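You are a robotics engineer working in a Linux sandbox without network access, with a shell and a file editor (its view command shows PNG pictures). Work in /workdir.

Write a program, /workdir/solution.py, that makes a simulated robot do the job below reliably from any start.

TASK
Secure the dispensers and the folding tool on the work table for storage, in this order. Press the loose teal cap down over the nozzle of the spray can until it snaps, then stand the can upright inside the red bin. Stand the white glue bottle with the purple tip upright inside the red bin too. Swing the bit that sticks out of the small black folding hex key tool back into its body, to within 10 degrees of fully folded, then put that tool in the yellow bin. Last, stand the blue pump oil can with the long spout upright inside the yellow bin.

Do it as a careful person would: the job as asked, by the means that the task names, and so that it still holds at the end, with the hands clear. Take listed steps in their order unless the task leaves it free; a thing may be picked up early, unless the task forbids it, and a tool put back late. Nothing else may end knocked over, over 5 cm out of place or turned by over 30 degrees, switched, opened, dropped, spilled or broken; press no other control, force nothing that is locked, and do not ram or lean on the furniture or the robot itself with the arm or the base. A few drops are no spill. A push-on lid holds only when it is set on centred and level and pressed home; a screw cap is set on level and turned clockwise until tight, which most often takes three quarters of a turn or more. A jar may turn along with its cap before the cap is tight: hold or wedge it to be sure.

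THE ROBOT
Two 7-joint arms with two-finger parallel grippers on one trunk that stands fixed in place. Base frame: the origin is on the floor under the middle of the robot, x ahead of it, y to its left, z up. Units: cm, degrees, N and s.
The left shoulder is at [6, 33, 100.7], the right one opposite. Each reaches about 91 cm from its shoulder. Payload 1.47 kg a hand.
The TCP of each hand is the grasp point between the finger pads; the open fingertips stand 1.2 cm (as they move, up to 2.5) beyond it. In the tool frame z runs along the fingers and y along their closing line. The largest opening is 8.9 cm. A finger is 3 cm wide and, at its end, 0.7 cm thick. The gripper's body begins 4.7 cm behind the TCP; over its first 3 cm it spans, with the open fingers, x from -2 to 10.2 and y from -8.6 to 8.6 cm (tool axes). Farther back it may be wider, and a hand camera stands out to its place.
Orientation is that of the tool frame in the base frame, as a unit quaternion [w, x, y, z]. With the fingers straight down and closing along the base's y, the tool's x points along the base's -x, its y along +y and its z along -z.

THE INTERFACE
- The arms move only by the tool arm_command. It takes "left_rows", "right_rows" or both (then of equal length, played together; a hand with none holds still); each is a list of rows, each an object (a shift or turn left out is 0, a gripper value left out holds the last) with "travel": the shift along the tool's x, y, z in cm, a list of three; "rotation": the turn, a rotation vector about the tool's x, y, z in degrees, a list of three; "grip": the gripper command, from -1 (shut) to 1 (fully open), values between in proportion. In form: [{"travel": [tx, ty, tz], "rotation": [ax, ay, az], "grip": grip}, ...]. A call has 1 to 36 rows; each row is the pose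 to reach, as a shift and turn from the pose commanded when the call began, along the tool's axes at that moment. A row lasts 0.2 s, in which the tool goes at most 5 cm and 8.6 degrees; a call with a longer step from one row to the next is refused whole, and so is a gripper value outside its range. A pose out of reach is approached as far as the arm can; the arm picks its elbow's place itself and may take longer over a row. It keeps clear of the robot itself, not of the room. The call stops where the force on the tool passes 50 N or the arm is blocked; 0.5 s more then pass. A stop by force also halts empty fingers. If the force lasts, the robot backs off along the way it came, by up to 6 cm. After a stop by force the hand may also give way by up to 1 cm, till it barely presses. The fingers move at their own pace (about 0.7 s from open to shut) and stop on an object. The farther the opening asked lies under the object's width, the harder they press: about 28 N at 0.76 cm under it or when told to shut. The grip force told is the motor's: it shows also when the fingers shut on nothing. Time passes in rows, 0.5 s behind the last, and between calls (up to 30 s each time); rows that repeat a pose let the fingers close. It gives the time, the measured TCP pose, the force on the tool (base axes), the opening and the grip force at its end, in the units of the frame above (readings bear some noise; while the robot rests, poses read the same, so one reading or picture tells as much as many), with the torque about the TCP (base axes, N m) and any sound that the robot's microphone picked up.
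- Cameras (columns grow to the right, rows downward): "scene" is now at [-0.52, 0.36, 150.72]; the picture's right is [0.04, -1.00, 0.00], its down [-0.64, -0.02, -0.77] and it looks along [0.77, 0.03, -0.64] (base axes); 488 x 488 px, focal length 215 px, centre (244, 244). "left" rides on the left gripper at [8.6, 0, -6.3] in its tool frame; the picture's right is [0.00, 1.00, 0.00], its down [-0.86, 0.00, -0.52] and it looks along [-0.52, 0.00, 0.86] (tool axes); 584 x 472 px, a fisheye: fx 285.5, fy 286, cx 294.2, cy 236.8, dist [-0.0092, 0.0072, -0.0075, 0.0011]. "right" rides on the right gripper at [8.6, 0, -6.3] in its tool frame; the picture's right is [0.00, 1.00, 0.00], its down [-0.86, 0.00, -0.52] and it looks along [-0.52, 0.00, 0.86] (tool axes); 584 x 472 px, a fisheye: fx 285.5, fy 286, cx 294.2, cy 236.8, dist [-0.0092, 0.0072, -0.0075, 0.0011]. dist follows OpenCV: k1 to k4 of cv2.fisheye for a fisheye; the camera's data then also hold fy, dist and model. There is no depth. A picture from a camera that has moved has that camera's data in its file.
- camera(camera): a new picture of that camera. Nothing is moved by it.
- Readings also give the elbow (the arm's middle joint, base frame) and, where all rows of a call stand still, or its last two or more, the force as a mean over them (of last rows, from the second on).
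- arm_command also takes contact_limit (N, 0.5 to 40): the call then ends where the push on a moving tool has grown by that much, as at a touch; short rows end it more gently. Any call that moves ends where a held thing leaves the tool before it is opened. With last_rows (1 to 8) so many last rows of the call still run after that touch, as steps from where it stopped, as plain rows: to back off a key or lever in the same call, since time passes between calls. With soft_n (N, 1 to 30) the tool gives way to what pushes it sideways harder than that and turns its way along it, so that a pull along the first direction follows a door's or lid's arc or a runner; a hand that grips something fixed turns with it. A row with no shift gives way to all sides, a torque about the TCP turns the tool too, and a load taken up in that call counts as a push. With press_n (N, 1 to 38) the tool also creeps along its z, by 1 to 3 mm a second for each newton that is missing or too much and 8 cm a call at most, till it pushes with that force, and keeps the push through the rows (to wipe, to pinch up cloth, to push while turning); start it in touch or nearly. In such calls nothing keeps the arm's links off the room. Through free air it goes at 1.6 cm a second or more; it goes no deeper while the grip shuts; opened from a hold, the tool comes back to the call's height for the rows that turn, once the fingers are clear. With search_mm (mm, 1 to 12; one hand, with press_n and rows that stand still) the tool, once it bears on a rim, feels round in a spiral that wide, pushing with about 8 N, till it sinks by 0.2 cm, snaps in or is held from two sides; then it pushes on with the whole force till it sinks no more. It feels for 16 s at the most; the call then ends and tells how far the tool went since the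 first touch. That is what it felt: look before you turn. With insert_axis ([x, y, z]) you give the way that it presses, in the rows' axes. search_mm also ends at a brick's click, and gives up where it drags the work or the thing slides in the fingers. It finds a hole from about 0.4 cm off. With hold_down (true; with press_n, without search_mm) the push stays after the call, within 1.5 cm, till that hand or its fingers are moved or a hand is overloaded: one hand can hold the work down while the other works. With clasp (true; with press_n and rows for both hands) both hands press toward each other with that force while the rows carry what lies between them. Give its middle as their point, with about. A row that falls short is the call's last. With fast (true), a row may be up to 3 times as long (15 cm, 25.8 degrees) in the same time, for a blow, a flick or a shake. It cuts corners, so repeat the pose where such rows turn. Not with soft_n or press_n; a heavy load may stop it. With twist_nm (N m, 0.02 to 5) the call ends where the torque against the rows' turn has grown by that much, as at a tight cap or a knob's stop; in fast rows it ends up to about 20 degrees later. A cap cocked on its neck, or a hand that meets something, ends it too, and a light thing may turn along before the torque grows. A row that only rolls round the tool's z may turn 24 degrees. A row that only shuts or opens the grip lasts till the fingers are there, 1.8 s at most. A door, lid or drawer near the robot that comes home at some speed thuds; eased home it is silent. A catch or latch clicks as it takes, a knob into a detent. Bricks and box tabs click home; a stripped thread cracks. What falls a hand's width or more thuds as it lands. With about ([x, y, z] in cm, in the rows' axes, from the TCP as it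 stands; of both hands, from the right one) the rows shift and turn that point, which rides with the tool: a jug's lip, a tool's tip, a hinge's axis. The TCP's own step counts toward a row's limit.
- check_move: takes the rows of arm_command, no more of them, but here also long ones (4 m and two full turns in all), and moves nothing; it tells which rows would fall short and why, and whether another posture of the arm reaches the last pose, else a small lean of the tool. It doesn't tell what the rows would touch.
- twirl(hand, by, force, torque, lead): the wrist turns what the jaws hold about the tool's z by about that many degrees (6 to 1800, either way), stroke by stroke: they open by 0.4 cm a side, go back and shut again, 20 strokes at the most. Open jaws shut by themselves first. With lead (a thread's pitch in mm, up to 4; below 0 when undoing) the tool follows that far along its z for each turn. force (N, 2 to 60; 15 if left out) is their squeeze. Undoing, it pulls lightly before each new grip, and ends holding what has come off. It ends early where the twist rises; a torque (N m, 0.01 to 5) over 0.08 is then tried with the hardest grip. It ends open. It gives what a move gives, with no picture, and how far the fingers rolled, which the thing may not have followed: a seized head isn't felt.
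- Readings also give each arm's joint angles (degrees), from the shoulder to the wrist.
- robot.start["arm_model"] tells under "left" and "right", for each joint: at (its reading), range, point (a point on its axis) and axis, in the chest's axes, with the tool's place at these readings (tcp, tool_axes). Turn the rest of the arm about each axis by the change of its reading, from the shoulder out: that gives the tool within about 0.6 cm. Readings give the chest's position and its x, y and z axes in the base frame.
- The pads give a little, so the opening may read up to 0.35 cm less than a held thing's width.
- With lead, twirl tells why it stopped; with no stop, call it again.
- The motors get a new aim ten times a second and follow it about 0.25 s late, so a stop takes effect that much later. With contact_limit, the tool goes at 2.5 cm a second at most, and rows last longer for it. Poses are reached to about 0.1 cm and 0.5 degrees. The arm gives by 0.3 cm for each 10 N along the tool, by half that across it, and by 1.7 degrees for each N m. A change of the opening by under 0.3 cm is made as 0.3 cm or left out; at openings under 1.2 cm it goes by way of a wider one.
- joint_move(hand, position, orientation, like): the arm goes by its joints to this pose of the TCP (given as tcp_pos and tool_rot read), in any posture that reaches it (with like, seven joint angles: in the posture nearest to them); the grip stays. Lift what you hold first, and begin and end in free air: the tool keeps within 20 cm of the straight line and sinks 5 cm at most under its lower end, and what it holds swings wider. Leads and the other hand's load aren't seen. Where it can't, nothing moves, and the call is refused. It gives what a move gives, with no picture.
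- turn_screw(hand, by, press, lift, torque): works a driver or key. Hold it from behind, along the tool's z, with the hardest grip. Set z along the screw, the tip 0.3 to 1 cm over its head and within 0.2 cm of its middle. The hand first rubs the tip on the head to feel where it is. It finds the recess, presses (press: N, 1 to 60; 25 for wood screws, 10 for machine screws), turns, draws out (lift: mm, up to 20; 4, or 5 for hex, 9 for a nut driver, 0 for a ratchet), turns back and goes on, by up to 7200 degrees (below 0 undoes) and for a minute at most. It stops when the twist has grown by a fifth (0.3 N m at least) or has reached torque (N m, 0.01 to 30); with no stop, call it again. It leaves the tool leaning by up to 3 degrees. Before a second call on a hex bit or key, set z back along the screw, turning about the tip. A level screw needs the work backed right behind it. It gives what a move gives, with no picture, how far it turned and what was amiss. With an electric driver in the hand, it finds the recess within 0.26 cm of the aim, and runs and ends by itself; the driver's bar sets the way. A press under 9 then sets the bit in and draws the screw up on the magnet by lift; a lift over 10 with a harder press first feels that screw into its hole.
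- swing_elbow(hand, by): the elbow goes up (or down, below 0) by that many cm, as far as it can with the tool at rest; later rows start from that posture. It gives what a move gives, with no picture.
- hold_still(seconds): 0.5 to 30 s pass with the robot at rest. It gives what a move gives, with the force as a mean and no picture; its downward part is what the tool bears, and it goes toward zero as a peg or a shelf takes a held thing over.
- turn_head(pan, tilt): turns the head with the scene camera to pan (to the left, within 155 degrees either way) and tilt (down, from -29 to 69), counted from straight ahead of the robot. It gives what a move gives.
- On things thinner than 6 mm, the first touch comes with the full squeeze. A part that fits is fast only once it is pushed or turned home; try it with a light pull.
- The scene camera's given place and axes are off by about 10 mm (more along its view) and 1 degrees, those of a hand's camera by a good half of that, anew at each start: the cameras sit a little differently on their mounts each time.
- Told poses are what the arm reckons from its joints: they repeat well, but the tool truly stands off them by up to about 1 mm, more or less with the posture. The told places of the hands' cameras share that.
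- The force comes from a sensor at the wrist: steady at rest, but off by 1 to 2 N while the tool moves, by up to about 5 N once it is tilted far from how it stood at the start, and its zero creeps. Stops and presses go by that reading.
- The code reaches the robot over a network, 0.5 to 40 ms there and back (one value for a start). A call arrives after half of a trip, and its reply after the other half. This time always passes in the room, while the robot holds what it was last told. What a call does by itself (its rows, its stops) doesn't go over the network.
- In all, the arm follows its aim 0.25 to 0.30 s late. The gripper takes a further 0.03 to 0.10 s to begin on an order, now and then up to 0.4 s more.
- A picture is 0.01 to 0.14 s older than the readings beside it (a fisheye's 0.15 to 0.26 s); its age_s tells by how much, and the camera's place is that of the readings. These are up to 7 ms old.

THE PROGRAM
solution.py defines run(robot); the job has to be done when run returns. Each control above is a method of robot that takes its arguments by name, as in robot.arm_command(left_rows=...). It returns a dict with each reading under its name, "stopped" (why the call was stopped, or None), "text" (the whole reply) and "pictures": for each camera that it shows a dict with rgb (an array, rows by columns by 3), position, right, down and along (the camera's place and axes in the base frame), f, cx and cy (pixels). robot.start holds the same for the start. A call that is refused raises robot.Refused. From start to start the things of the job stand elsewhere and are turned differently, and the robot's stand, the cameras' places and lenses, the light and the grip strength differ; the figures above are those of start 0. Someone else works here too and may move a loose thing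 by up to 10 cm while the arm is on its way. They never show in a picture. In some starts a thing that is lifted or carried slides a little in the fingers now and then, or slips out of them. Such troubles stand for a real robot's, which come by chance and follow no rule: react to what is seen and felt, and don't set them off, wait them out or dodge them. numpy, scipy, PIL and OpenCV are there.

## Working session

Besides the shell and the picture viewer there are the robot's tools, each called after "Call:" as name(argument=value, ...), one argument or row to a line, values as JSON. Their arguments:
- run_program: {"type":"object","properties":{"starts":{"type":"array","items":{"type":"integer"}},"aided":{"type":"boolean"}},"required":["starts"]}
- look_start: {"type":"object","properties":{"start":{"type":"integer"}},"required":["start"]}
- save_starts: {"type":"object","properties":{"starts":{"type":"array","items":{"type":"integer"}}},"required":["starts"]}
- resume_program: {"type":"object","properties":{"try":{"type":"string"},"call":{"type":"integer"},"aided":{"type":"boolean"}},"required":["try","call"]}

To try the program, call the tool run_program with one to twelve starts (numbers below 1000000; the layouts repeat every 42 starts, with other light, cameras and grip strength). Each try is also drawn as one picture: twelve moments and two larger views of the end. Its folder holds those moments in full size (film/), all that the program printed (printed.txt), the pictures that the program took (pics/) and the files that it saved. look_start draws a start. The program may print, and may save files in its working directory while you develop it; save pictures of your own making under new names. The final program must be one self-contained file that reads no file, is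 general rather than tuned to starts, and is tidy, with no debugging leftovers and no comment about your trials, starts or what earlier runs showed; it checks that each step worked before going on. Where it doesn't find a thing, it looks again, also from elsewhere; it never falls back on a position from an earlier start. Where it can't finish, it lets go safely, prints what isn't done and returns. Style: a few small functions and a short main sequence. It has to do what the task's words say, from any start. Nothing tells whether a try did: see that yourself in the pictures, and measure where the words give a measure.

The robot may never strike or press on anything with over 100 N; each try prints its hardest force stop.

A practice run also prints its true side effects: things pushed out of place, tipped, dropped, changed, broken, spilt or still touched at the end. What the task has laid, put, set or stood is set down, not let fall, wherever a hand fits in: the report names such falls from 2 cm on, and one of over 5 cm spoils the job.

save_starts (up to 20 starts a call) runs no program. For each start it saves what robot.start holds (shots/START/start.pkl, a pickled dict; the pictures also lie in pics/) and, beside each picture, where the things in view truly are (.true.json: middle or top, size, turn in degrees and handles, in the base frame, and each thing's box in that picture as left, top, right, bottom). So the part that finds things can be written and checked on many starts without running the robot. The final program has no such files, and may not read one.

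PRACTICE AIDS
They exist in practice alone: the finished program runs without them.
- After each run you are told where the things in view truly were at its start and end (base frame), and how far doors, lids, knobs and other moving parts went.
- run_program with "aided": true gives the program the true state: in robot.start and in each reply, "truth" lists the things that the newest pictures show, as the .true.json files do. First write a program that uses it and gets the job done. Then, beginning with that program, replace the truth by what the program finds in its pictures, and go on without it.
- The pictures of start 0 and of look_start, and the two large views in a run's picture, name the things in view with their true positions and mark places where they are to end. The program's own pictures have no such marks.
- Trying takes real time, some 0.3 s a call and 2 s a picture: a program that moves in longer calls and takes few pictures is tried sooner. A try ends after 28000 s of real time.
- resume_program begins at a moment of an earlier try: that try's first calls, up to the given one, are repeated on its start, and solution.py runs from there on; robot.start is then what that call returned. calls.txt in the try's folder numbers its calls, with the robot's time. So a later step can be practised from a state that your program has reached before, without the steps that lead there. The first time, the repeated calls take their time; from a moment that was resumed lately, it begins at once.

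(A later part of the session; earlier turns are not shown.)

```bash
cd /workdir; wc -l src/*.py; cat src/h_job.py
```

```text
  122 src/a_head.py
  384 src/b_view.py
   24 src/c_hand.py
   63 src/d_arm.py
   91 src/e_rig.py
  250 src/f_plan.py
  198 src/g_bench.py
  595 src/h_job.py
 1727 total


# ---------------------------------------------------------------- picking and placing

class Lost(Trouble):
    """A thing is not where it should be, on the table or in the fingers."""


def spare_spots(bench, name, hand, grasp, yaws=range(0, 360, 30), most=40):
    """Poses on the free table, away from its edge and where either hand can take a thing over."""
    x, y = (bench.free - [bench.area[0] + 17, 10]).T
    costs = np.hypot(np.maximum(x / 8, -x / 3), y / 15)
    feet = np.array([[[x, y, bench.height + 1]] for x, y in bench.free])
    best = np.argsort(costs + 9 * (room(feet, bench.without(name), bench.wall) < 3))[:most]
    return options((shift(*bench.free[k], bench.height) @ turn(z=yaw), costs[k]) for k in best for yaw in yaws)


def onward_spots(bench, name, hand, grasp):
    """Spare spots, best those at which the hand on the side of the thing's target can grip it."""
    spots, costs = spare_spots(bench, name, hand, grasp)
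    arm = bench.hands[int(bench.things[TARGETS[name]][1, 3] < 0)].arm
    margins = np.max([arm.solve(shift(z=HOVER) @ spots @ onward.pose)[1] for onward in GRASPS[name]], 0)
    return spots, costs + np.clip(6 - margins, 0, 6)


def side_spots(bench, name, hand, grasp):
    """Spare spots for the cap on its side, on which it cannot roll toward the table's edge."""
    spots, costs = spare_spots(bench, name, hand, grasp, (-20, 0, 20, 160, 180, 200))
    return spots @ shift(-2.3, 0, 3.3) @ turn(y=90), costs


def homes(bench, name, hand, grasp):
    return slots(name, bench.things[TARGETS[name]])


def hover_of(name):
    return HOVER if name == 'cap' else OVER_BIN


def goals(bench, name, hand, grasp, spots):
    """Rated poses of a hand that puts a thing on one of a kind of spots."""
    around = bench.without(name, 'can') if spots is homes else bench.without(name)
    skin = skin_of(name, grasp, grasp.width + 1)
    return rate(bench, hand, spots(bench, name, hand, grasp), grasp, skin, around, hover_of(name))


def best_goal(bench, hand, spots):
    """The pose in which a hand had best put its load down, or None."""
    move = best_move(options([(hand.pose, 0)]), goals(bench, hand.load[0], hand, hand.load[1], spots))
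    return move and move[2]


def best_of(plans):
    """Of plans that begin with their merit, the rest of the best one; None if none will do."""
    merit, *rest = max(plans, key=lambda found: found[0], default=[-np.inf])
    return rest if merit > -np.inf else None


def plan(bench, name, spots, grasps=None):
    """The hand, the grasp and the hand's pose with which a thing can be taken to a spot, or None."""
    plans = []
    for hand, grasp in itertools.product(bench.hands, grasps or GRASPS[name]):
        skin = hand_points(grasp.width + grasp.play)
        poses, merits = rate(bench, hand, stances(name, bench.things[name]), grasp, skin, bench.without(name))
        if len(poses) and (move := best_move((poses, merits), goals(bench, name, hand, grasp, spots))):
            plans.append((move[0], hand, grasp, move[1]))
    return best_of(plans)


def withdraw(bench, hand, pose, rise=HOVER):
    """Take a hand straight up from a pose and on to where it is over everything."""
    hover = shift(z=rise) @ pose
    hand.glide(hover, *column(hand.arm, hover, max(bench.height + CLEAR, hover[2, 3])), step=3)


def come_over(bench, hand, name, pose, opening):
    """Bring an empty hand from above to hover over a pose, and see that the thing is still there."""
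    def stays(now):
        return now is not None and apart(was, now) < 1.8 and angle(was, now) < 12

    was, hover = bench.things[name], shift(z=HOVER) @ pose
    way = column(hand.arm, hover, bench.height + CLEAR)[::-1]
    for sure in lean_of(was) > FALLEN, True:
        bench.park(bench.other(hand))
        if 'blocked' in str(hand.swing(way[0])):
            bench.tried.append(pose)
            bench.park(hand)
            raise Lost(f'something is in the way to the {name}')
        hand.grip(opening)
        if stopped := hand.glide(*way, hover, step=2.5):
            bench.tried.append(pose)
        elif sure or stays(bench.spot(name, [hand.look()], 12)):
            return
        withdraw(bench, hand, pose)
        bench.locate(name)
        if stopped or not stays(bench.things[name]):
            raise Lost(f'the {name} is not where it was seen')


def height_of(bench, hand):
    """How high over the table a hand holds its load."""
    return place(hand.pose @ np.linalg.inv(hand.load[1].pose), BULK[hand.load[0]])[:, 2].min() - bench.height


def let_go(bench, hand, rise=HOVER, backward=False):
    """Open the fingers, draw them back along themselves if asked to, and go up."""
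    name, grasp = hand.load
    bench.things[name] = upright(name, hand.pose @ np.linalg.inv(grasp.pose))
    bench.things[name][2, 3] = bench.floor(name)
    hand.grip(max(hand.opening, grasp.width) + 1)
    hand.load = None
    if backward:
        hand.glide(hand.pose @ BACK, step=1.5)
    withdraw(bench, hand, hand.pose, rise)


def lower(bench, hand):
    """Put the load down right where it is."""
    if hand.opening > EMPTY:
        hand.glide(shift(z=bench.height - hand.pose[2, 3]) @ hand.pose, step=.3, contact_limit=3)
    let_go(bench, hand)


def check_hold(bench, hand, stopped=None):
    """Make sure that the load is in the fingers; where it has slid, put it down if the table is near."""
    name, grasp = hand.load
    if stopped or abs(hand.opening - grasp.width) > .6:
        hand.rest()
        hand.sag = SLID
        if hand.opening <= EMPTY or height_of(bench, hand) < 5:
            lower(bench, hand)
            raise Lost(f'the {name} is not in the fingers')


def grab(bench, name, hand, grasp, *way):
    """Come down round a thing along a way and shut the fingers."""
    come_over(bench, hand, name, way[0], grasp.width + grasp.play)
    if hand.glide(*way, step=1, contact_limit=5):
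        bench.tried.append(way[-1])
        withdraw(bench, hand, way[0])
        draw_out(bench, name)
        raise Lost(f'something is in the way to the {name}')
    hand.grip(0)
    hand.load, hand.sag = (name, grasp), 0


def pick(bench, name, hand, grasp, pose):
    """Grip a thing and see that it comes along."""
    grab(bench, name, hand, grasp, pose)
    bench.tried.append(pose)
    check_hold(bench, hand)
    check_hold(bench, hand, hand.glide(shift(z=LOW) @ pose, step=1))


def plan_righting(bench, name):
    """The hand, the grasp and the hand's way with which a fallen thing is best stood up, or None."""
    def worst(hand, poses, width):
        """For each row of poses, the merit of its worst."""
        flat, skin = poses.reshape(-1, 4, 4), hand_points(width + 1.2)
        merits = merits_of(bench, hand, shift(z=-.25) @ flat, skin, around, (0,)) - flat[:, 2, 2]
        return merits.reshape(poses.shape[:2]).min(1)

    pose, around, starts, plans = bench.things[name], bench.without(name), [], []
    ways, costs = options(rightings(name, pose, bench.floor(name)))
    gaps, inset = room(place(ways[:, 2:], BULK[name]), around, bench.wall), ways[:, -1, 0, 3] - bench.area[0]
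    costs += 2 * np.maximum(1.5 - gaps, 0).mean(1) + np.maximum(9 - inset, 0) / 3 + 9 * (inset < 4)
    ways, costs = (x[np.argsort(costs + 9 * (gaps[:, -1] < .3))[:50]] for x in (ways, costs))
    for hand, (rank, (neck, width)) in itertools.product(bench.hands, enumerate(NECKS[name])):
        grasps, extra = neck_grasps(name, pose, neck, width)
        first = pose @ grasps[:, 0]
        merits = worst(hand, np.stack([first, first @ BACK, shift(z=HOVER) @ first @ BACK], 1), width)
        starts += [(merit, hand, grasp, width) for merit, grasp in zip(merits - extra - rank / 2, grasps)]
    for merit, hand, grasp, width in sorted(starts, key=lambda found: -found[0])[:50]:
        poses = ways @ spread(grasp, 4)[[0, 1, 2, 3, 3, 3, 3]]
        merits = merit + worst(hand, np.concatenate([poses, poses[:, -1:] @ BACK], 1), width) - costs
        plans.append((merits.max(), hand, Grasp(grasp[1], width, 0), poses[np.argmax(merits)]))
    return best_of(plans)


def stand_up(bench, name, hand, grasp, way):
    """Raise a fallen thing by its neck, lightly held at first, and let go once it rests upright."""
    grab(bench, name, hand, grasp, way[0] @ BACK, way[0])
    for opening, part in (hand.opening - .2, way[1:4]), (0, way[4:]):
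        hand.grip(opening)
        if hand.opening <= EMPTY or hand.glide(*part, step=2, contact_limit=20):
            break
    else:
        hand.rest()
        hand.glide(shift(z=-5) @ hand.pose, step=.3, contact_limit=3)
    let_go(bench, hand, backward=True)


def way_to(bench, hand, goal):
    """The rows to a goal that keep the load lowest and farthest from the table's edge."""
    def risk(rows):
        feet = (rows @ np.linalg.inv(grasp.pose))[:, :3, 3] - [bench.area[0], 0, bench.height]
        fall = np.clip((feet[:, 2] - 3) / 8, .15, 1) * np.clip(3 - feet[:, 0] / 7, 1, 3) + 3 * (feet[:, 0] < 3)
        return fall.sum() + 10 * np.clip(1 - hand.arm.solve(rows)[1] / 4, 0, 3).sum()

    name, grasp = hand.load
    skin, skyline = skin_of(name, grasp, grasp.width), bench.skyline(name) + hand.sag
    direct, swell = arc(hand.arm, hand.pose, goal), np.minimum(3 - abs(np.linspace(-3, 3, 50)), 1)
    ways = [low_way(np.array([shift(bulge * part) for part in swell]) @ direct, skin, skyline)
            for bulge in range(-8, 25, 4)]
    return within_reach(hand.arm, min(ways, key=risk), grasp)


def carry(bench, hand, goal):
    for _ in range(3):
        target = shift(z=hand.sag) @ goal
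        stopped = apart(hand.pose, target) > .5 and hand.follow(way_to(bench, hand, target))
        check_hold(bench, hand, stopped)
        if not stopped:
            return
    name = hand.load[0]
    lower(bench, hand)
    raise Lost(f'the arm is stopped while it carries the {name}')


def set_down(bench, hand, pose, rise, slack, depth=1.5):
    """Bring the load to a pose and let go once it rests; gives False if it does not, or too high."""
    carry(bench, hand, shift(z=LOW) @ pose)
    touched = hand.glide(shift(z=-depth) @ pose, step=.3, contact_limit=3)
    check_hold(bench, hand)
    if touched and hand.pose[2, 3] - pose[2, 3] < slack + hand.sag:
        let_go(bench, hand, rise)
        return True
    hand.glide(shift(z=rise) @ pose, step=2)
    hand.sag = SLID
    return False


def put_aside(bench, hand, spots=spare_spots):
    """Put the load on a spare spot; it goes down by feel, as no more than the cap may be left of it."""
    for _ in range(4):
        goal = best_goal(bench, hand, spots)
        if goal is None and (goal := best_goal(bench, hand, functools.partial(spare_spots, most=None))) is None:
            break
        if set_down(bench, hand, goal, HOVER, slack=3, depth=CAP_SEAT):
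            return
        bench.free = bench.free[np.linalg.norm(bench.free - goal[:2, 3], axis=1) > 8]
    raise Trouble(f'there is no place to put the {hand.load[0]} down')


def target_stays(bench, hand, hover):
    """Look past the load at its target, if need be also from over it, and take down its place."""
    name, grasp = hand.load
    target, views = TARGETS[name], []
    back = shift(*-10 * np.cross(hover[:3, 1], [0, 0, -1]) + [0, 0, 5]) @ hover
    for pose in hand.pose, hover, back:
        carry(bench, hand, pose)
        views.append(hand.look(place(np.linalg.inv(grasp.pose), BULK[name])))
        now = bench.spot(target, views, 13)
        if now is not None and apart(bench.things[target], now) < .9:
            return True
    if now is not None:
        bench.note(target, now)
    return False


def put_home(bench, hand):
    """Take the load to its target, following that if it has been moved; gives whether it worked."""
    name = hand.load[0]
    rise = hover_of(name)
    for _ in range(3):
        goal = best_goal(bench, hand, homes)
        if goal is not None and target_stays(bench, hand, shift(z=rise) @ goal):
            return set_down(bench, hand, goal, rise, slack=1.2 if name == 'cap' else 3)
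    return False


def relocate(bench, name, spots=spare_spots):
    """Take a thing to one of a kind of spots; gives False if no hand can."""
    if found := plan(bench, name, spots):
        pick(bench, name, *found)
        put_aside(bench, found[0], spots)
    return bool(found)


def make_room(bench, name):
    """Move a small thing that stands near this one, and is not stowed yet, out of the way."""
    bench.free = bench.free[np.linalg.norm(bench.free - bench.things[name][:2, 3], axis=1) > NEAR]
    for other in sorted(bench.without(name), key=lambda other: apart(bench.things[other], bench.things[name])):
        if other in GRASPS and not bench.stowed(other) and apart(bench.things[other], bench.things[name]) < NEAR:
            bench.locate(other)
            if relocate(bench, other):
                return
    raise Trouble(f'no hand can get at the {name}')


def plan_dragging(bench, name):
    """The hand, its pose and the pull that take a lying thing to open table, or None.

    The tool on its edge is pulled across its length, so that it tips over; a round thing is pulled
    along it, so that it does not roll away. On a curved top the fingers press behind the middle.
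    """
    pose, around, plans = bench.things[name], bench.without(name), []
    body = place(pose, BULK[name])
    middle = body.mean(0)
    foot = shift(*middle[:2]) @ turn(z=yaw_of(pose) + 90 if name == 'tool' else yaw_of(leaning(pose)))
    top = min(body[:, 2].max(), middle[2] + 4)
    off, past, asides = (.3, 1, (0, -2.2, 2.2)) if name == 'tool' else (-1, 0, (0,))
    presses = [(shift(past * reach) @ press_at(top, tilt).pose, tilt / 40)
               for tilt, reach in ((15, 0), (30, .3), (45, 1))]
    flat = name == 'glue' or lean_of(pose) < FALLEN
    bearings = range(0, 360, 30) if flat else (-30, 0, 30, 150, 180, 210)
    for hand, bearing, length in itertools.product(bench.hands, bearings, (4, 7)):
        way = (foot @ turn(z=bearing))[:3, 0]
        pull = shift(*way * length)
        poses, costs = options((shift(*way * off) @ foot @ shift(0, aside) @ turn(z=yaw) @ press, cost + abs(aside) / 3)
                               for aside in asides for yaw in range(0, 360, 30) for press, cost in presses)
        merits = np.min([merits_of(bench, hand, ends, hand_points(0), around, (HOVER, 0))
                         for ends in (poses, pull @ poses)], 0) - costs
        if merits.max() > -np.inf and room(place(pull, body), around, bench.wall) > .5:
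            best = poses[np.argmax(merits)]
            ring = place(pull @ foot, lathe((6 if name == 'tool' else 11, bench.height + 1)))
            merit = merits.max() + 3 * room(ring[:, None], around, bench.wall).mean() + length / 4
            merit -= np.linalg.norm(bench.free - ring.mean(0)[:2], axis=1).min() / 3
            merit -= max(bench.area[0] + 12 - ring[:, 0].mean(), 0)
            merit -= 2 * shortfall(pull[None], body, bench.height + bench.clutter)[0]
            merit -= sum(2 * (apart(pull @ best, end) < 4) for end in bench.tried)
            plans.append((merit, hand, best, pull))
    return best_of(plans)


def drag(bench, name, hand, pose, pull):
    """Draw a thing along with the shut fingertips on its top."""
    come_over(bench, hand, name, pose, 0)
    bench.tried.append(pull @ pose)
    if hand.glide(shift(z=-1.5) @ pose, step=.3, contact_limit=3):
        hand.glide(pull @ hand.pose, step=.3, press_n=4)
        bench.things[name] = pull @ bench.things[name]
    withdraw(bench, hand, hand.pose)


def draw_out(bench, name):
    """Drag a thing that lies hemmed in toward open table; gives False if that cannot be done."""
    lies = name == 'tool' or name in NECKS and lean_of(bench.things[name]) > 65
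    if found := lies and plan_dragging(bench, name):
        drag(bench, name, *found)
    return bool(found)


def liftable(bench, name):
    return name == 'cap' or lean_of(bench.things[name]) < 25


def rearrange(bench, name):
    """Bring a thing that no hand can take where it has to go into a better state or place."""
    if liftable(bench, name) and relocate(bench, name, onward_spots):
        return
    if found := name in NECKS and lean_of(bench.things[name]) > FALLEN and plan_righting(bench, name):
        stand_up(bench, name, *found)
    elif not draw_out(bench, name):
        make_room(bench, name)


def move(bench, name):
    """Take a thing to its home, or do what has to come before that; gives whether it is home."""
    if found := liftable(bench, name) and plan(bench, name, homes):
        pick(bench, name, *found)
        if put_home(bench, found[0]):
            return True
        put_aside(bench, found[0])
    else:
        rearrange(bench, name)
    return False


# ---------------------------------------------------------------- the steps of the job

def come_to_cap(bench, grasps, yaws, opening):
    """Hover over the cap on the can; gives the hand and the pose to go down to."""
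    choices = options((bench.things['capped can'] @ turn(z=yaw), 0) for yaw in yaws)
    plans = [(merit, hand, pose) for hand, grasp in itertools.product(bench.hands, grasps)
             for pose, merit in zip(*rate(bench, hand, choices, grasp, hand_points(opening),
                                          bench.without('capped can')))]
    if not plans:
        raise Trouble('no hand can get at the cap')
    hand, pose = best_of(plans)
    come_over(bench, hand, 'capped can', pose, opening)
    return hand, pose


def press_cap(bench):
    """Press on the cap with shut fingers, and harder if no snap has been heard."""
    hand, pose = come_to_cap(bench, PRESSES, range(0, 360, 15), 0)
    hand.glide(shift(z=2) @ pose)
    hand.glide(shift(z=-3) @ pose, step=.15, contact_limit=18)
    if not bench.snapped():
        hand.glide(shift(z=-3) @ pose, step=.15, contact_limit=20)
    withdraw(bench, hand, pose)


def centre_cap(bench, heading):
    """Line the cap up with the can by closing the fingers lightly on both."""
    yaws = [heading + side + yaw for side in (0, 180) for yaw in range(-30, 31, 15)]
    hand, pose = come_to_cap(bench, GRASPS['capped can'], yaws, 8.8)
    if not hand.glide(pose, step=1, contact_limit=5):
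        hand.grip(6)
        hand.grip(8.8)
    withdraw(bench, hand, pose)


def fetch_cap(bench):
    """Bring the cap to the can; one that is upside down is first laid on its side."""
    views, pose = bench.locate('cap'), bench.things['cap']
    if lean_of(bench.things['can']) > FALLEN:
        rearrange(bench, 'can')
    elif lean_of(pose) > FALLEN or hollow_sign(views, pose) < .25:
        move(bench, 'cap')
    elif not relocate(bench, 'cap', side_spots):
        rearrange(bench, 'cap')


def cap_is_on(bench):
    """Look whether the cap is on the can, and take the two down as one thing or as two."""
    if 'capped can' in bench.things:
        bench.things['can'] = bench.things['cap'] = bench.things.pop('capped can')
    views = bench.locate('can')
    if share(views, 'teal', place(bench.things['can'], [lathe((2, 15), (2, 17))])).mean() > .6:
        del bench.things['cap']
        bench.things['capped can'] = bench.things.pop('can')
    return 'capped can' in bench.things


def cap_can(bench):
    """Set the cap on the can and press it until it snaps."""
    presses = 0
    for _ in range(16):
        with contextlib.suppress(Lost):
            if not cap_is_on(bench):
                fetch_cap(bench)
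                continue
            if presses:
                centre_cap(bench, 90 * presses + 45)
            press_cap(bench)
            if bench.snapped():
                return
            presses += 1
    raise Trouble('the cap could not be snapped on the can')


# The shut fingertips of the pushing hand, in the tool's frame: they come over the bit, push it
# down and round the hinge, and end under the body.
SWEEP = np.array([shift(*HINGE) @ shift(ahead, 0, up) @ turn(y=-55) @ shift(z=-finger_reach(0)) for ahead, up in (
    (13, 1), (7, 4.2), (3.2, 4.2), (3.2, 0), (2.9, -1.3), (2.3, -2.3), (1.2, -3), (-1, -3.2), (-3.2, -3))])
FOLDED = 1.8    # how far the fingertips rise from there to a bit that is all the way in
BIT_SEEN, KEYS_SEEN = .17, .21


def upper_side(upturned):
    """The tool's own frame in that of the tool as it lies."""
    return shift(z=HINGE[2]) @ turn(x=180 * upturned) @ shift(z=-HINGE[2])


def tipped_up(bench, holder, grasp, spots, upturned):
    """Over each spot, the lowest pose of the tool, nose up, in which it can be folded; and its cost."""
    pushes, pusher = upper_side(upturned) @ SWEEP[[0, 2, 5, -1]], bench.other(holder)
    skin = np.vstack([BULK['tool'], place(grasp.pose, hand_points(4.1)[::5]), *place(pushes, hand_points(0)[::5])])
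    skyline, frames, costs = bench.skyline('tool') - LOW + 1, [], []
    for pitch in (0, 20, 40) if upturned else (45, 57, 68):
        poses = spots @ turn(y=-pitch)
        poses[:, 2, 3] += shortfall(poses, skin, skyline)
        margins = np.min([holder.arm.solve(poses @ grasp.pose)[1], pusher.arm.solve(poses @ pushes[-1])[1],
                          pusher.arm.solve(shift(z=ABOVE) @ poses @ pushes[0])[1]], 0)
        frames.append(poses)
        costs.append((poses[:, 2, 3] - bench.height) / 3 + np.maximum(10 - margins, 0))
    return np.array(frames)[np.argmin(costs, 0), range(len(spots))], np.min(costs, 0)


def folding_spots(bench, name, hand, grasp, upturned):
    """Spare spots on which the tool's hinge points toward the other hand, and it can be folded."""
    spots, costs = spare_spots(bench, name, hand, grasp, np.arange(-30, 31, 15) - 90 * hand.arm.sign)
    if upturned:
        grasp = TAIL_GRASPS[0]
        costs -= merits_of(bench, hand, spots @ grasp.pose, hand_points(6.1), bench.without(name), (HOVER, 0))
    costs += tipped_up(bench, hand, grasp, spots, upturned)[1]
    return spots, np.where(costs < 25, costs, np.inf)


def sweep(pusher, frame):
    """Swing the bit round and press it in; gives whether it went in all the way."""
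    way = frame @ SWEEP
    if pusher.glide(*way[1:], step=.7, contact_limit=8):
        pusher.glide(*way[max(np.argmin(apart(way, pusher.pose)) - 1, 0)::-1], step=1)
        return False
    pusher.glide(frame @ shift(z=3) @ SWEEP[-1], step=.2, contact_limit=4)
    depth = apart(way[-1], pusher.pose)
    pusher.glide(way[-1], step=.25)     # a sudden release could jolt the bit out again
    pusher.glide(way[-1] @ BACK, way[0], step=2)
    return abs(depth - FOLDED) < .45


def fold(bench, holder, spot, upturned):
    """Tip the tool up over a spot and fold it with the other hand; gives whether the bit is felt to be in."""
    pusher, grasp = bench.other(holder), holder.load[1]
    tipped = tipped_up(bench, holder, grasp, spot[None] @ np.linalg.inv(grasp.pose), upturned)[0][0]
    ready = tipped @ upper_side(upturned) @ SWEEP[0]
    carry(bench, holder, shift(z=LOW) @ spot)
    pusher.grip(0)
    carry(bench, holder, tipped @ grasp.pose)
    stopped = pusher.swing(shift(z=ABOVE) @ ready) or pusher.glide(ready, step=2, contact_limit=8)
    folded = not stopped and sweep(pusher, tipped @ upper_side(upturned))
    pusher.glide(shift(z=ABOVE) @ ready)
    bench.park(pusher)
    check_hold(bench, holder)
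    return folded


def fold_tool(bench, spots, upturned):
    """Pick the tool up and fold it, or do what has to come before that; gives whether it is folded."""
    flat = lean_of(bench.things['tool']) < FALLEN
    if found := flat and plan(bench, 'tool', spots, TAIL_GRASPS if upturned else None):
        pick(bench, 'tool', *found)
        return fold(bench, found[0], best_goal(bench, found[0], spots), upturned)
    if not (flat and upturned and relocate(bench, 'tool', spots)):
        rearrange(bench, 'tool')
    return False


def is_home(bench, name):
    return bench.inside(name, TARGETS[name]) and lean_of(bench.things[name]) < FALLEN


def stow_tool(bench):
    """Fold the tool and set it down in its bin; it is folded anew after a fall, unless on its back."""
    folded = shaken = placed = False
    for _ in range(30):
        bench.locate('yellow bin')
        views, pose = bench.locate('tool'), bench.things['tool']
        upturned = key_sign(views, pose, -1) > KEYS_SEEN
        folded = folded and (upturned or not shaken) and bit_sign(views, pose) < BIT_SEEN
        if folded and placed and is_home(bench, 'tool'):
            return
        spots = functools.partial(folding_spots, upturned=upturned)
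        try:
            placed = folded and move(bench, 'tool')
            folded, shaken = folded or fold_tool(bench, spots, upturned), False
            for hand in bench.busy():
                placed = folded and put_home(bench, hand)
                if not placed:
                    put_aside(bench, hand, spots)
        except Lost:
            placed, shaken = False, True
    raise Trouble('the tool could not be folded and put in the yellow bin')


def stow(bench, name):
    """Set a thing down in its bin, and again until it is seen to stand there."""
    for _ in range(20):
        if not bench.snapped():
            cap_can(bench)
        bench.locate(TARGETS[name])
        bench.locate(name)
        with contextlib.suppress(Lost):
            if move(bench, name) and bench.snapped() and bench.locate(name) and is_home(bench, name):
                return
    raise Trouble(f'the {name} could not be put in the {TARGETS[name]}')


def stow_glue(bench):
    """Stow the glue, and see that the can beside it has stayed upright."""
    stow(bench, 'glue')
    bench.locate('capped can')
    if not is_home(bench, 'capped can'):
        stow(bench, 'capped can')


def clear_hands(bench):
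    """Set down whatever is still held, and take the hands away."""
    for set_free in put_aside, lower:
        for hand in bench.busy():
            with contextlib.suppress(Trouble, hand.robot.Refused):
                set_free(bench, hand)
    for hand in bench.hands:
        with contextlib.suppress(Trouble, hand.robot.Refused):
            bench.park(hand)


def run(robot):
    bench = Bench(robot)
    steps = [('finding the things', Bench.survey),
             ('capping the spray can', cap_can),
             ('standing the can in the red bin', lambda bench: stow(bench, 'capped can')),
             ('standing the glue in the red bin', stow_glue),
             ('folding the tool and putting it in the yellow bin', stow_tool),
             ('standing the oil can in the yellow bin', lambda bench: stow(bench, 'oil can'))]
    for done, (_, step) in enumerate(steps):
        try:
            step(bench)
        except Exception as trouble:    # whatever it is, the hands have to let go safely
            print(f'Stopped: {trouble}. Not done:', '; '.join(what for what, _ in steps[done:]))
            break
    clear_hands(bench)
```

```bash
cd /workdir; cat src/g_bench.py src/f_plan.py
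```

```text
# ---------------------------------------------------------------- the work table

# Poses of the left hand for an overview, from the table's front edge: position, heading and
# tilt. The right hand mirrors them.
OVERVIEW = [((6, 12, 35), -45, 15), ((10, 14, 34), -30, 50), ((14, 28, 34), 45, 10),
            ((8, 44, 35), 35, 42), ((0, 33, 40), 0, 25)]
GRID = np.dstack(np.mgrid[10:110., -90:80.])
SEEN = .55      # the share of its outline that must show for a thing to count as found
SEEN_AGAIN = .35    # and the share that will do where it was expected
FALLEN = 11     # a thing that leans by more does not stand


class Bench:
    """The two hands and what is known of the table before them."""

    def __init__(self, robot):
        self.hands = Hand(robot, 'left'), Hand(robot, 'right')
        self.things = {}    # the pose of each thing
        self.tried = []     # poses that a hand had better not aim for again
        self.height = self.area = self.wall = self.free = self.clutter = None

    def other(self, hand):
        return self.hands[hand is self.hands[0]]

    def busy(self):
        return [hand for hand in self.hands if hand.load]

    def heard(self, sound):
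        return sum(hand.heard.count(sound) for hand in self.hands)

    def snapped(self):
        """Whether the cap has been heard to snap on, and not to pop off again."""
        return self.heard('snap') > self.heard('pop')

    def park(self, hand):
        pose = shift(36, 42 * hand.arm.sign, 112) @ pointing(15 * hand.arm.sign, 5)
        if apart(hand.pose, pose) > 2:
            hand.swing(pose)

    def views_from(self, hand, poses):
        self.park(self.other(hand))
        views = []
        for pose in poses:
            hand.swing(pose)
            views.append(hand.look())
        return views

    def overview(self, hand):
        front, sign = np.clip(self.area[0], 33, 50), hand.arm.sign
        return self.views_from(hand, [shift(front + x, sign * y, self.height + z) @ pointing(sign * heading, tilt)
                                      for (x, y, z), heading, tilt in OVERVIEW])

    def survey(self):
        """Calibrate the cameras, measure the table and get a first idea of where things are."""
        for hand in self.hands:
            hand.glide(shift(z=max(0, 112 - hand.pose[2, 3])) @ hand.pose)
        first = self.views_from(self.hands[0], [shift(40, y, 112) @ pointing(0, 35) for y in (10, 22, 34)])
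        self.measure_top(first, calibrate(first)[1])
        views, points = [], []
        for hand in self.hands:
            own = self.overview(hand)
            hand.mount, seen = calibrate(own)
            views, points = views + own, points + [seen]
        bare = self.measure_top(views, np.vstack(points))
        for name in ('red bin', 'yellow bin', 'oil can', 'glue', 'cap', 'can', 'tool'):
            self.things[name], quality = recognise(name, views, self.height, self.area, self.taken(name))
            if quality < SEEN_AGAIN:
                self.locate(name)
        self.free, self.clutter = self.free_spots(bare), self.measure_clutter(views)

    def measure_top(self, views, points):
        """Find the table's height, its edges and the wall on its right; gives where it is bare."""
        self.height = table_height(points)
        x, y = GRID.transpose(2, 0, 1)
        rich, wood = (share(views, tint, np.dstack([x, y, 0 * x + self.height])) for tint in ('rich wood', 'wood'))
        front = front_edge(rich > .35)
        right = right_edge(wood[(x[:, 0] > front) & (x[:, 0] < front + 55)])
        self.area, self.wall = (front, front + 55, right, 70), right - 7
        return (wood > .35) & (x >= front - 1) & (y >= right)

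    def free_spots(self, bare):
        """Places on the table with no clutter near them."""
        for pose in self.taken(None):
            bare |= np.linalg.norm(GRID - pose[:2, 3], axis=2) < 5
        free = cv2.erode(bare.astype(np.uint8), cv2.getStructuringElement(cv2.MORPH_ELLIPSE, (13, 13)))
        return GRID[::3, ::3][free[::3, ::3] > 0]

    def measure_clutter(self, views):
        """How high other things stand among the job's: as high as no view sees the table through them."""
        x, y = GRID.transpose(2, 0, 1)
        feet, span = np.dstack([x, y, 0 * x + self.height]), [pose[1, 3] for pose in self.things.values()]
        hidden = np.array([share(views, 'wood', feet + [0, 0, z]) < .3 for z in range(1, 30)])
        known = binary_fill_holes(room(feet[:, :, None], self.things, -200) < 3)
        among = (x > self.area[0] + 3) & (y > min(span)) & (y < max(span)) & ~known
        tops = np.maximum(np.cumprod(hidden, 0).sum(0), 1.2 * hidden[:17].sum(0)) * among
        return cv2.dilate(cv2.medianBlur(np.uint8(tops), 3), np.ones((7, 7), np.uint8))

    def skyline(self, name):
        """For each cell of GRID, the height that a thing has to stay over while it is carried."""
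        points = np.moveaxis(np.mgrid[10:110., -90:80., 0:22.], 0, -1) + [0, 0, self.height]
        blocked = room(points[..., None, :], self.without(name), -200) < 1.8
        return self.height + LOW + np.maximum((blocked * np.arange(-1, 21)).max(2), self.clutter)

    def taken(self, name):
        """The poses of the small things other than this one."""
        return [pose for other, pose in self.things.items() if other != name and 'bin' not in other]

    def without(self, *names):
        return {name: pose for name, pose in self.things.items() if name not in names}

    def spot(self, name, views, radius, least=SEEN):
        """A thing's pose if the views show it on the table within a radius of where it was, else None."""
        was, limits = upright(name, self.things[name]), np.reshape(self.area, (2, 2)) + [-3, 3]
        was[2, 3] = self.floor(name)
        area = np.ravel([np.clip(np.clip(at, *ends) + [-radius, radius], *ends)
                         for at, ends in zip(was[:2, 3], limits)])
        pose, quality = recognise(name, views, was[2, 3], area, [] if 'bin' in name else self.taken(name), was)
        may_lie = self.heard('pop') if name == 'can' else name in TARGETS
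        if may_lie and len(views) > 1 and quality < .8:
            fallen, better = recognise_fallen(name, views, was[2, 3], area)
            plain = better > max(quality + .04, least + (.1 if name == 'tool' else -.1))
            if plain and lean_of(fallen) > (50 if name == 'cap' else FALLEN):
                return fallen
        stayed = apart(pose, self.things[name]) < 1.8 and 'bin' not in name
        return pose if quality > (SEEN_AGAIN if stayed else least) else None

    def note(self, name, pose):
        """Take down a thing's new pose; what is in a bin goes along with it."""
        motion = pose @ np.linalg.inv(self.things[name])
        if 'bin' in name and angle(pose, self.things[name]) < 90:
            for other in [other for other in self.things if self.inside(other, name)]:
                self.things[other] = upright(other, motion @ self.things[other])
        self.things[name] = pose

    def inside(self, name, container):
        x, y, _ = (np.linalg.inv(self.things[container]) @ self.things[name])[:3, 3]
        return 'bin' not in name and abs(x) < 10 and abs(y) < 6

    def stowed(self, name):
        return self.inside(name, 'red bin') or self.inside(name, 'yellow bin')

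    def floor(self, name):
        return self.height + BIN_FLOOR * self.stowed(name)

    def views_over(self, name, aside):
        """Two views down on a thing, taken so far to either side of it."""
        middle = place(self.things[name], [(0, 0, 8 * (name in NECKS))])[0]
        hand, chosen = self.hands[int(middle[1] < -2)], []
        over = shift(*middle[:2], self.height + CLEAR) @ turn(z=hand.arm.azimuth(shift(*middle)))
        for side in (aside, -aside):
            poses = np.array([over @ shift(-aside - back, side) @ pointing(0, tilt)
                              for back in (-3, 3, 9, -10, 16) for tilt in (28, 15, 42, 0)])
            poses[:, 1, 3] = np.maximum(poses[:, 1, 3], self.wall + 11)
            chosen.append(poses[np.argmax(np.minimum(hand.arm.solve(poses)[1], 8))])
        return self.views_from(hand, chosen)

    def look_at(self, name):
        """Find a thing near where it was, from more sides unless it plainly stands; gives the views."""
        views = []
        for aside in 6.5, 11:
            views += self.views_over(name, aside)
            if (pose := self.spot(name, views, 2.3 * aside)) is not None:
                self.note(name, pose)
                if lean_of(pose) < FALLEN or len(views) > 2:
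                    return views

    def locate(self, name):
        """Find a thing anew, if need be anywhere on the table; gives the views of it."""
        if views := self.look_at(name):
            return views
        pose = self.spot(name, sum(map(self.overview, self.hands), []), 70, SEEN / 2)
        if pose is not None:
            self.note(name, pose)
            if views := self.look_at(name):
                return views
        raise Trouble(f'the {name} cannot be found')


def front_edge(wood):
    """The x at which the table begins in a mask over GRID; a row of things may cut its top in two."""
    solid = cv2.morphologyEx(wood.astype(np.uint8), cv2.MORPH_OPEN, np.ones((7, 7), np.uint8))
    _, labels, pieces, _ = cv2.connectedComponentsWithStats(solid)
    sizes = pieces[1:, cv2.CC_STAT_AREA]
    top = np.isin(labels, 1 + np.flatnonzero(sizes >= min(sizes.max(), 1100)))
    return np.percentile([GRID[on, 0, 0].min() for on in top.T if on.any()], 15)


def right_edge(wood):
    """The y at which rows of GRID most sharply cease to be wood; a brown door frame lies beyond it."""
    drop = np.convolve((wood ** 3).mean(0), [1, 1, 1, 0, -1, -1, -1], 'valid')
    ys = GRID[0, 3:-3, 1]
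    return ys[np.argmax(drop * (ys < 0))]


def upright(name, pose):
    return shift(*pose[:3, 3]) @ turn(z=0 if name in ROUND else yaw_of(pose))


# ---------------------------------------------------------------- planning

# The room a thing takes, as upright rounded boxes: x, y, half length, half width, radius, top.
WALLS = [(0, 7.4, 11.5, .4, 0, 12.6), (0, -7.4, 11.5, .4, 0, 12.6), (-11.2, 0, .8, 7.4, 0, 12.6),
         (11.5, 0, .4, 7.4, 0, 6.8), (11.5, 6.6, .4, 1, 0, 12.6), (11.5, -6.6, .4, 1, 0, 12.6)]
SOLIDS = {
    'cap': [(0, 0, 0, 0, 3.3, 4.6)],
    'can': [(0, 0, 0, 0, 3.35, 16.2)],
    'capped can': [(0, 0, 0, 0, 3.35, 17.6)],
    'glue': [(0, 0, 0, 0, 3.4, 12.5), (0, 0, 0, 0, 1.5, 17.5)],
    'tool': [(0, 0, 4.1, 2.1, 0, 2.3), (6, 0, 2, 0, .4, 1.5)],
    'oil can': [(0, 0, 0, 0, 3.9, 9), (3, 0, 3, 0, .8, 13.2), (-6, 0, 6, 0, .6, 18.7)],
    'red bin': WALLS + [(-8.3, 0, 0, 4, 1.7, 1.5)],
    'yellow bin': WALLS,
}
# The points of a carried thing that may meet something.
BULK = {
    'cap': lathe((3.3, 0), (3.3, 4.6)),
    'can': lathe((3.35, 0), (2, 0), (3.35, 13), (1, 16.2)),
    'capped can': lathe((3.35, 0), (2, 0), (3.35, 17.6)),
    'glue': np.vstack([lathe((2.2, 0), (1, 0), (2.2, 10), (.2, 17.5)) + [x, 0, 0] for x in (-1.2, 1.2)]),
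    'tool': np.vstack([np.mgrid[-4.1:4.1:9j, -2.05:2.05:5j, 0:2.2:2j].reshape(3, -1).T,
                       np.linspace(HINGE, HINGE + [4.7, 0, 0], 4)]),
    'oil can': np.vstack([lathe((3.9, 0), (2.5, 0), (3.9, 7)), SPOUT - [0, 0, .4],
                          block((.2, .7, 2.4), (.2, .7, 12)) + [6.5, 0, 0]]),
}
HOVER = 6.5     # a hand comes down straight from so far above a grasp
OVER_BIN = 15.5     # and from so far above a place in a bin
BACK = shift(z=-5)  # it comes to a fallen thing from so far back along its fingers
LOW = 2.8       # a load is carried so far above whatever is under it
ABOVE = 15      # the hand that folds the tool comes down from so far above
NEAR = 15      # a thing so near another may be in the way to it
CLEAR = 27      # so far above the table a hand is over everything
SLID = 3        # a load that has slid in the fingers may hang so much lower
EMPTY = .5      # fingers that shut so far hold nothing

Grasp = namedtuple('Grasp', 'pose width cost play', defaults=[2])    # the fingers come open by play more


def grasp_at(x, lowest, heading, tilt, width, cost=0.0, play=2):
    """A grasp whose fingertips come down to the height lowest."""
    drop = finger_reach(width) * np.cos(np.radians(tilt)) + 1.5 * np.sin(np.radians(tilt))
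    return Grasp(shift(x, 0, lowest + drop) @ pointing(heading, tilt), width, cost + tilt / 200, play)


def press_at(height, tilt):
    """The shut fingertips on top of something."""
    return Grasp(shift(z=height) @ pointing(0, tilt) @ shift(min(tilt, 1.5), 0, -finger_reach(0)), 0, tilt / 100)


GRASPS = {
    'cap': [grasp_at(0, .7, 0, tilt, 6.2) for tilt in (0, 15, 30, 45, 60, 75)],
    'can': [grasp_at(0, 10.3, 0, tilt, 6.6) for tilt in (0, 20)],
    'capped can': [grasp_at(0, lowest, 0, tilt, 6.6)
                   for lowest, tilt in ((11.6, 0), (11.9, 15), (12.3, 30), (12.6, 40))],
    'glue': [grasp_at(-1.2, 7.9, 0, 30, 4.2), grasp_at(-.6, 7.5, 0, 45, 4.2), grasp_at(0, 11.2, 0, 0, 3.2, .5),
             grasp_at(-.6, 10.6, 0, 15, 3.4, .4), grasp_at(-.6, 9.9, 0, 30, 3.7, .3)]
    + [grasp_at(0, 12.9, heading, tilt, 3, 1.5) for heading in (0, 60, 120) for tilt in (10, 40)],
    'tool': [grasp_at(-.7, .4, heading, tilt, 4.1, .6 - tilt / 50 * (heading / 90 - 1))
             for heading in (0, 180) for tilt in (0, 10, 20, 30)],
    # The fingers pass the spout widely, and shut on its root or on the pump head just under it.
    'oil can': [grasp_at(-1.6, lowest, heading, tilt, 1.3, play=7.3) for lowest, heading, tilt in (
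        (13, 0, 0), (13, 0, 15), (13.7, 0, 30), (13, 180, 0), (12.7, 180, 15), (12.4, 180, 30), (12.2, 180, 45))]
    + [grasp_at(.5, 9.55, 180, tilt, 3.9, 1.2) for tilt in (35, 50)],
}
# A tool on its back is held by its tail, as its bit folds in from above.
TAIL_GRASPS = [grasp_at(-2.3, .3, 0, tilt, 4.1) for tilt in (30, 40, 50)]
# Where a fallen thing is gripped to stand it up: frames on its axis, with its width there.
NECKS = {'can': [(shift(z=11), 6.6), (shift(z=9), 6.6)],
         'capped can': [(shift(z=13), 6.6), (shift(z=15), 6.4), (shift(z=10), 6.6)],
         'glue': [(shift(z=13.9), 3), (shift(z=14.7), 3), (shift(z=8.5), 6.6)],
         'oil can': [(shift(*SPOUT[0]) @ turn(y=-30), .9), (shift(*SPOUT[1]) @ turn(y=-45), .9)]}
PRESSES = [press_at(17.7, tilt) for tilt in (0, 15, 30, 45)]


def options(pairs):
    """A stack of poses and their costs."""
    poses, costs = zip(*pairs)
    return np.array(poses), np.array(costs, float)


def stances(name, pose):
    """Poses as which a thing may be taken: it is round, or it rights itself between the pads."""
    if name in ROUND:
        return options((pose @ turn(z=yaw), 0) for yaw in range(0, 360, 10))
    most = 40 if name == 'oil can' else 24
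    return options((pose @ turn(z=side + yaw), abs(yaw) / 15)
                   for side in ((0, 180) if name == 'glue' else (0,)) for yaw in range(-most, most + 1, 8))


def slots(name, pose):
    """Poses for a thing on or in its target; they leave room for the thing that follows."""
    if name == 'cap':
        return stances(name, pose @ shift(z=CAP_SEAT))
    floor = pose @ shift(z=BIN_FLOOR)
    if name == 'tool':
        return options((floor @ shift(x, y, 4.1 * np.sin(np.radians(abs(dip)))) @ turn(z=yaw) @ turn(y=dip),
                        abs(dip) / 40 - abs(x) / 15)
                       for x in (-4, 4.5, 5.5) for y in (-1.8, -.9, 0, .9, 1.8)
                       for yaw in range(0, 360, 15) for dip in (-10, 0, 10))
    if name == 'oil can':
        pairs = [(shift(x, y) @ turn(z=yaw)) for x in (-5.5, -4.5, -3.5, 3.5, 4.5, 5.5, 6.3)
                 for y in (-1.5, 0, 1.5) for yaw in range(0, 360, 12)]
        return options((floor @ spot, max(0, *abs(place(spot, SPOUT)[-1, :2]) - [11, 6.8]) / 5) for spot in pairs)
    xs = (6.2, 6.8) if name == 'capped can' else (-2.4, -1.7)
    return options((floor @ shift(x, y) @ turn(z=yaw), abs(y) / 20)
                   for x in xs for y in (-2, 0, 2) for yaw in range(0, 360, 15))


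def room(points, things, wall):
    """For each row of points, how far it stays from the things and the wall (3 cm at most)."""
    gaps = np.minimum(points[..., 1] - wall, 3)
    for name, pose in things.items():
        near = (points[..., 2] < pose[2, 3] + 22) & (abs(points[..., 0] - pose[0, 3]) < 17) \
            & (abs(points[..., 1] - pose[1, 3]) < 17)
        x, y, z = place(np.linalg.inv(pose), points[near]).T
        for at_x, at_y, length, width, radius, top in SOLIDS[name]:
            aside = np.hypot(np.maximum(abs(x - at_x) - length, 0), np.maximum(abs(y - at_y) - width, 0))
            gaps[near] = np.minimum(gaps[near], np.maximum(aside - radius, abs(z - top / 2) - top / 2))
    return gaps.min(-1)


def merits_of(bench, hand, poses, skin, things, rises):
    """How well a hand fits at each pose and is at ease so far above it; -inf where it is not."""
    if len(poses) > 300:
        halves = np.array_split(poses, 2)
        return np.concatenate([merits_of(bench, hand, half, skin, things, rises) for half in halves])
    margin, merits = np.full(len(poses), 20.), np.full(len(poses), -np.inf)
    for rise in rises:
        margin[margin > 0] = np.minimum(margin[margin > 0], hand.arm.solve(shift(z=rise) @ poses[margin > 0])[1])
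        if not (margin > 0).any():
            return merits
    points = place(poses[margin > 0], skin).astype(np.float32)
    gaps = room(points, things, bench.wall)
    fits = (gaps > .35) & (points[..., 2].min(1) > bench.height - .05)
    beyond = np.maximum(points[..., 0].max(1) - poses[margin > 0, 0, 3] - 6, 0)
    merits[margin > 0] = np.where(fits, 2 * np.sqrt(np.clip(gaps, 0, 2)) - beyond / 25, -np.inf)
    return merits + margin / 25 - sum(3 * (apart(poses, pose) < 2) * (angle(poses, pose) < 14) for pose in bench.tried)


def rate(bench, hand, choices, grasp, skin, things, hover=HOVER):
    """The poses in which a hand can hold a thing at these choices, and their merits."""
    poses = choices[0] @ grasp.pose
    merits = merits_of(bench, hand, poses, skin, things, (hover, 0)) - choices[1] - grasp.cost
    return poses[merits > -np.inf], merits[merits > -np.inf]


def best_move(starts, goals):
    """The merit and the two poses of the best move from rated starts to rated goals, or None."""
    a, b = starts[0][:, None], goals[0][None]
    merits = starts[1][:, None] + goals[1] - angle(a, b) / 120 - apart(a, b) / 60
    if merits.size:
        i, j = np.unravel_index(np.argmax(merits), merits.shape)
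        return merits[i, j], starts[0][i], goals[0][j]


def leaning(pose):
    """An upright frame at a pose whose x points to where the pose's z leans."""
    return shift(*pose[:3, 3]) @ turn(z=np.degrees(np.arctan2(pose[1, 2], pose[0, 2])))


def neck_grasps(name, pose, neck, width):
    """Grasps of a fallen thing, each as it is taken and as it is held in the end, and their costs.

    Until the thing is half up, its neck may pivot between fingers that close on a level line.
    """
    frame, skin = leaning(pose @ neck) @ turn(y=lean_of(pose @ neck)), hand_points(width + 2)
    kinds = [(roll, 0) for roll in range(-90, 91, 30)] + [(0, lean_of(pose) / 2)]
    hands, costs = options(
        ([frame @ turn(z=roll) @ pointing(0, tilt) @ turn(z=flip) @ shift(z=past - finger_reach(width))
          for tilt in (first, first - lag)], abs(roll) / 90 + lag / 35 - 2 * past)
        for (roll, lag), first, flip, past in itertools.product(kinds, range(0, 91, 15), (0, 180), (1.2, .5)))
    fine = room(place(hands, skin[skin[:, 2] < -1]), {name: pose}, -200).min(1) > .1
    return np.linalg.inv(pose) @ hands[fine], costs[fine]


def rightings(name, pose, floor):
    """Ways on which a fallen thing comes upright with its foot kept low, and their costs."""
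    frame, floor = leaning(pose), max(floor, place(pose, BULK[name][:48])[:, 2].min())
    for slide, side, yaw, rest in itertools.product((-2, 0, 3, 7), (-2, 0, 2), range(-90, 91, 30), (0, 9)):
        rise = turn(y=rest - lean_of(pose))
        goal = frame @ shift(slide, side) @ turn(z=yaw) @ rise @ np.linalg.inv(frame) @ pose
        way = spread(np.array([pose, goal]), 7)
        way[1:, 2, 3] += floor + .5 - place(way[1:], BULK[name])[..., 2].min(1)
        yield way, np.hypot(slide, side) / 15 + abs(yaw) / 150 + rest / 12


def skin_of(name, grasp, opening):
    """The points of a hand and of the thing that it carries."""
    return np.vstack([hand_points(opening), place(np.linalg.inv(grasp.pose), BULK[name])])


def column(arm, pose, top):
    """Poses from a pose up to the height top, drawn in or out as far as the arm needs."""
    heights = np.linspace(0, top - pose[2, 3], 2 + int(abs(top - pose[2, 3]) / 4))[1:]
    bearing = np.radians(arm.azimuth(pose))
    pulls = sorted(np.arange(-15, 26), key=abs)
    poses = np.array([[shift(-pull * np.cos(bearing), -pull * np.sin(bearing), height) @ pose
                       for pull in pulls] for height in heights])
    margins = arm.solve(poses.reshape(-1, 4, 4))[1].reshape(len(heights), -1)
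    needed = np.minimum(np.minimum(heights - HOVER, 6)[:, None], margins.max(1, keepdims=True))
    return [row[np.argmax(fine)] for row, fine in zip(poses, margins >= needed)]


def arc(arm, a, b):
    """Poses from a to b that turn about the upright the way round that the wrist allows."""
    def heading(pose):
        return (yaw_of(pose @ turn(z=90)) + 90 - arm.azimuth(pose) + 180) % 360 - 180 + arm.azimuth(pose)

    swing = heading(b) - heading(a)
    unturned = spread(np.array([a, spun(b, -swing)]), 50)
    return np.array([spun(pose, yaw) for pose, yaw in zip(unturned, np.linspace(0, swing, 50))])


def spun(pose, yaw):
    """A pose turned about the upright through its own origin."""
    return shift(*pose[:3, 3]) @ turn(z=yaw) @ shift(*-pose[:3, 3]) @ pose


def shortfall(poses, skin, skyline):
    """How much higher each pose would have to be for its skin to stay over a skyline."""
    points = place(poses, skin)
    cells = np.clip((points[..., :2] - GRID[0, 0]).round().astype(int), 0, np.subtract(skyline.shape, 1))
    return (skyline[cells[..., 0], cells[..., 1]] - points[..., 2]).max(1)


def low_way(poses, skin, skyline):
    """Rows along the poses that keep as low as the skyline lets them and come down straight at the end."""
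    way, heights = poses.copy(), poses[:, 2, 3] + shortfall(poses, skin, skyline)
    way[:, 2, 3] = 0
    marks = mileage(way)
    heights[[0, -1]] = np.maximum(heights, poses[:, 2, 3])[[0, -1]]
    way[:, 2, 3] = (heights - 2 * np.maximum(abs(marks[:, None] - marks) - 1, 0)).max(1)
    return np.concatenate([path([poses[0], *way]), way[-1:], path([way[-1], poses[-1]])])


def within_reach(arm, rows, grasp):
    """The rows, leant toward the shoulder about the load's foot wherever the arm would be stretched."""
    rows = rows.copy()
    for _ in range(8):
        joints, margins = arm.solve(rows)
        far = (joints[:, 3] < 30) | (margins < -90)
        if not far.any():
            break
        for row in np.flatnonzero(far):
            foot = shift(*(rows[row] @ np.linalg.inv(grasp.pose))[:3, 3]) @ turn(z=arm.azimuth(rows[row]))
            rows[row] = foot @ turn(y=-3) @ np.linalg.inv(foot) @ rows[row]
    return np.concatenate([rows[:1], *(path(pair, 4.5) for pair in zip(rows, rows[1:]))])
```

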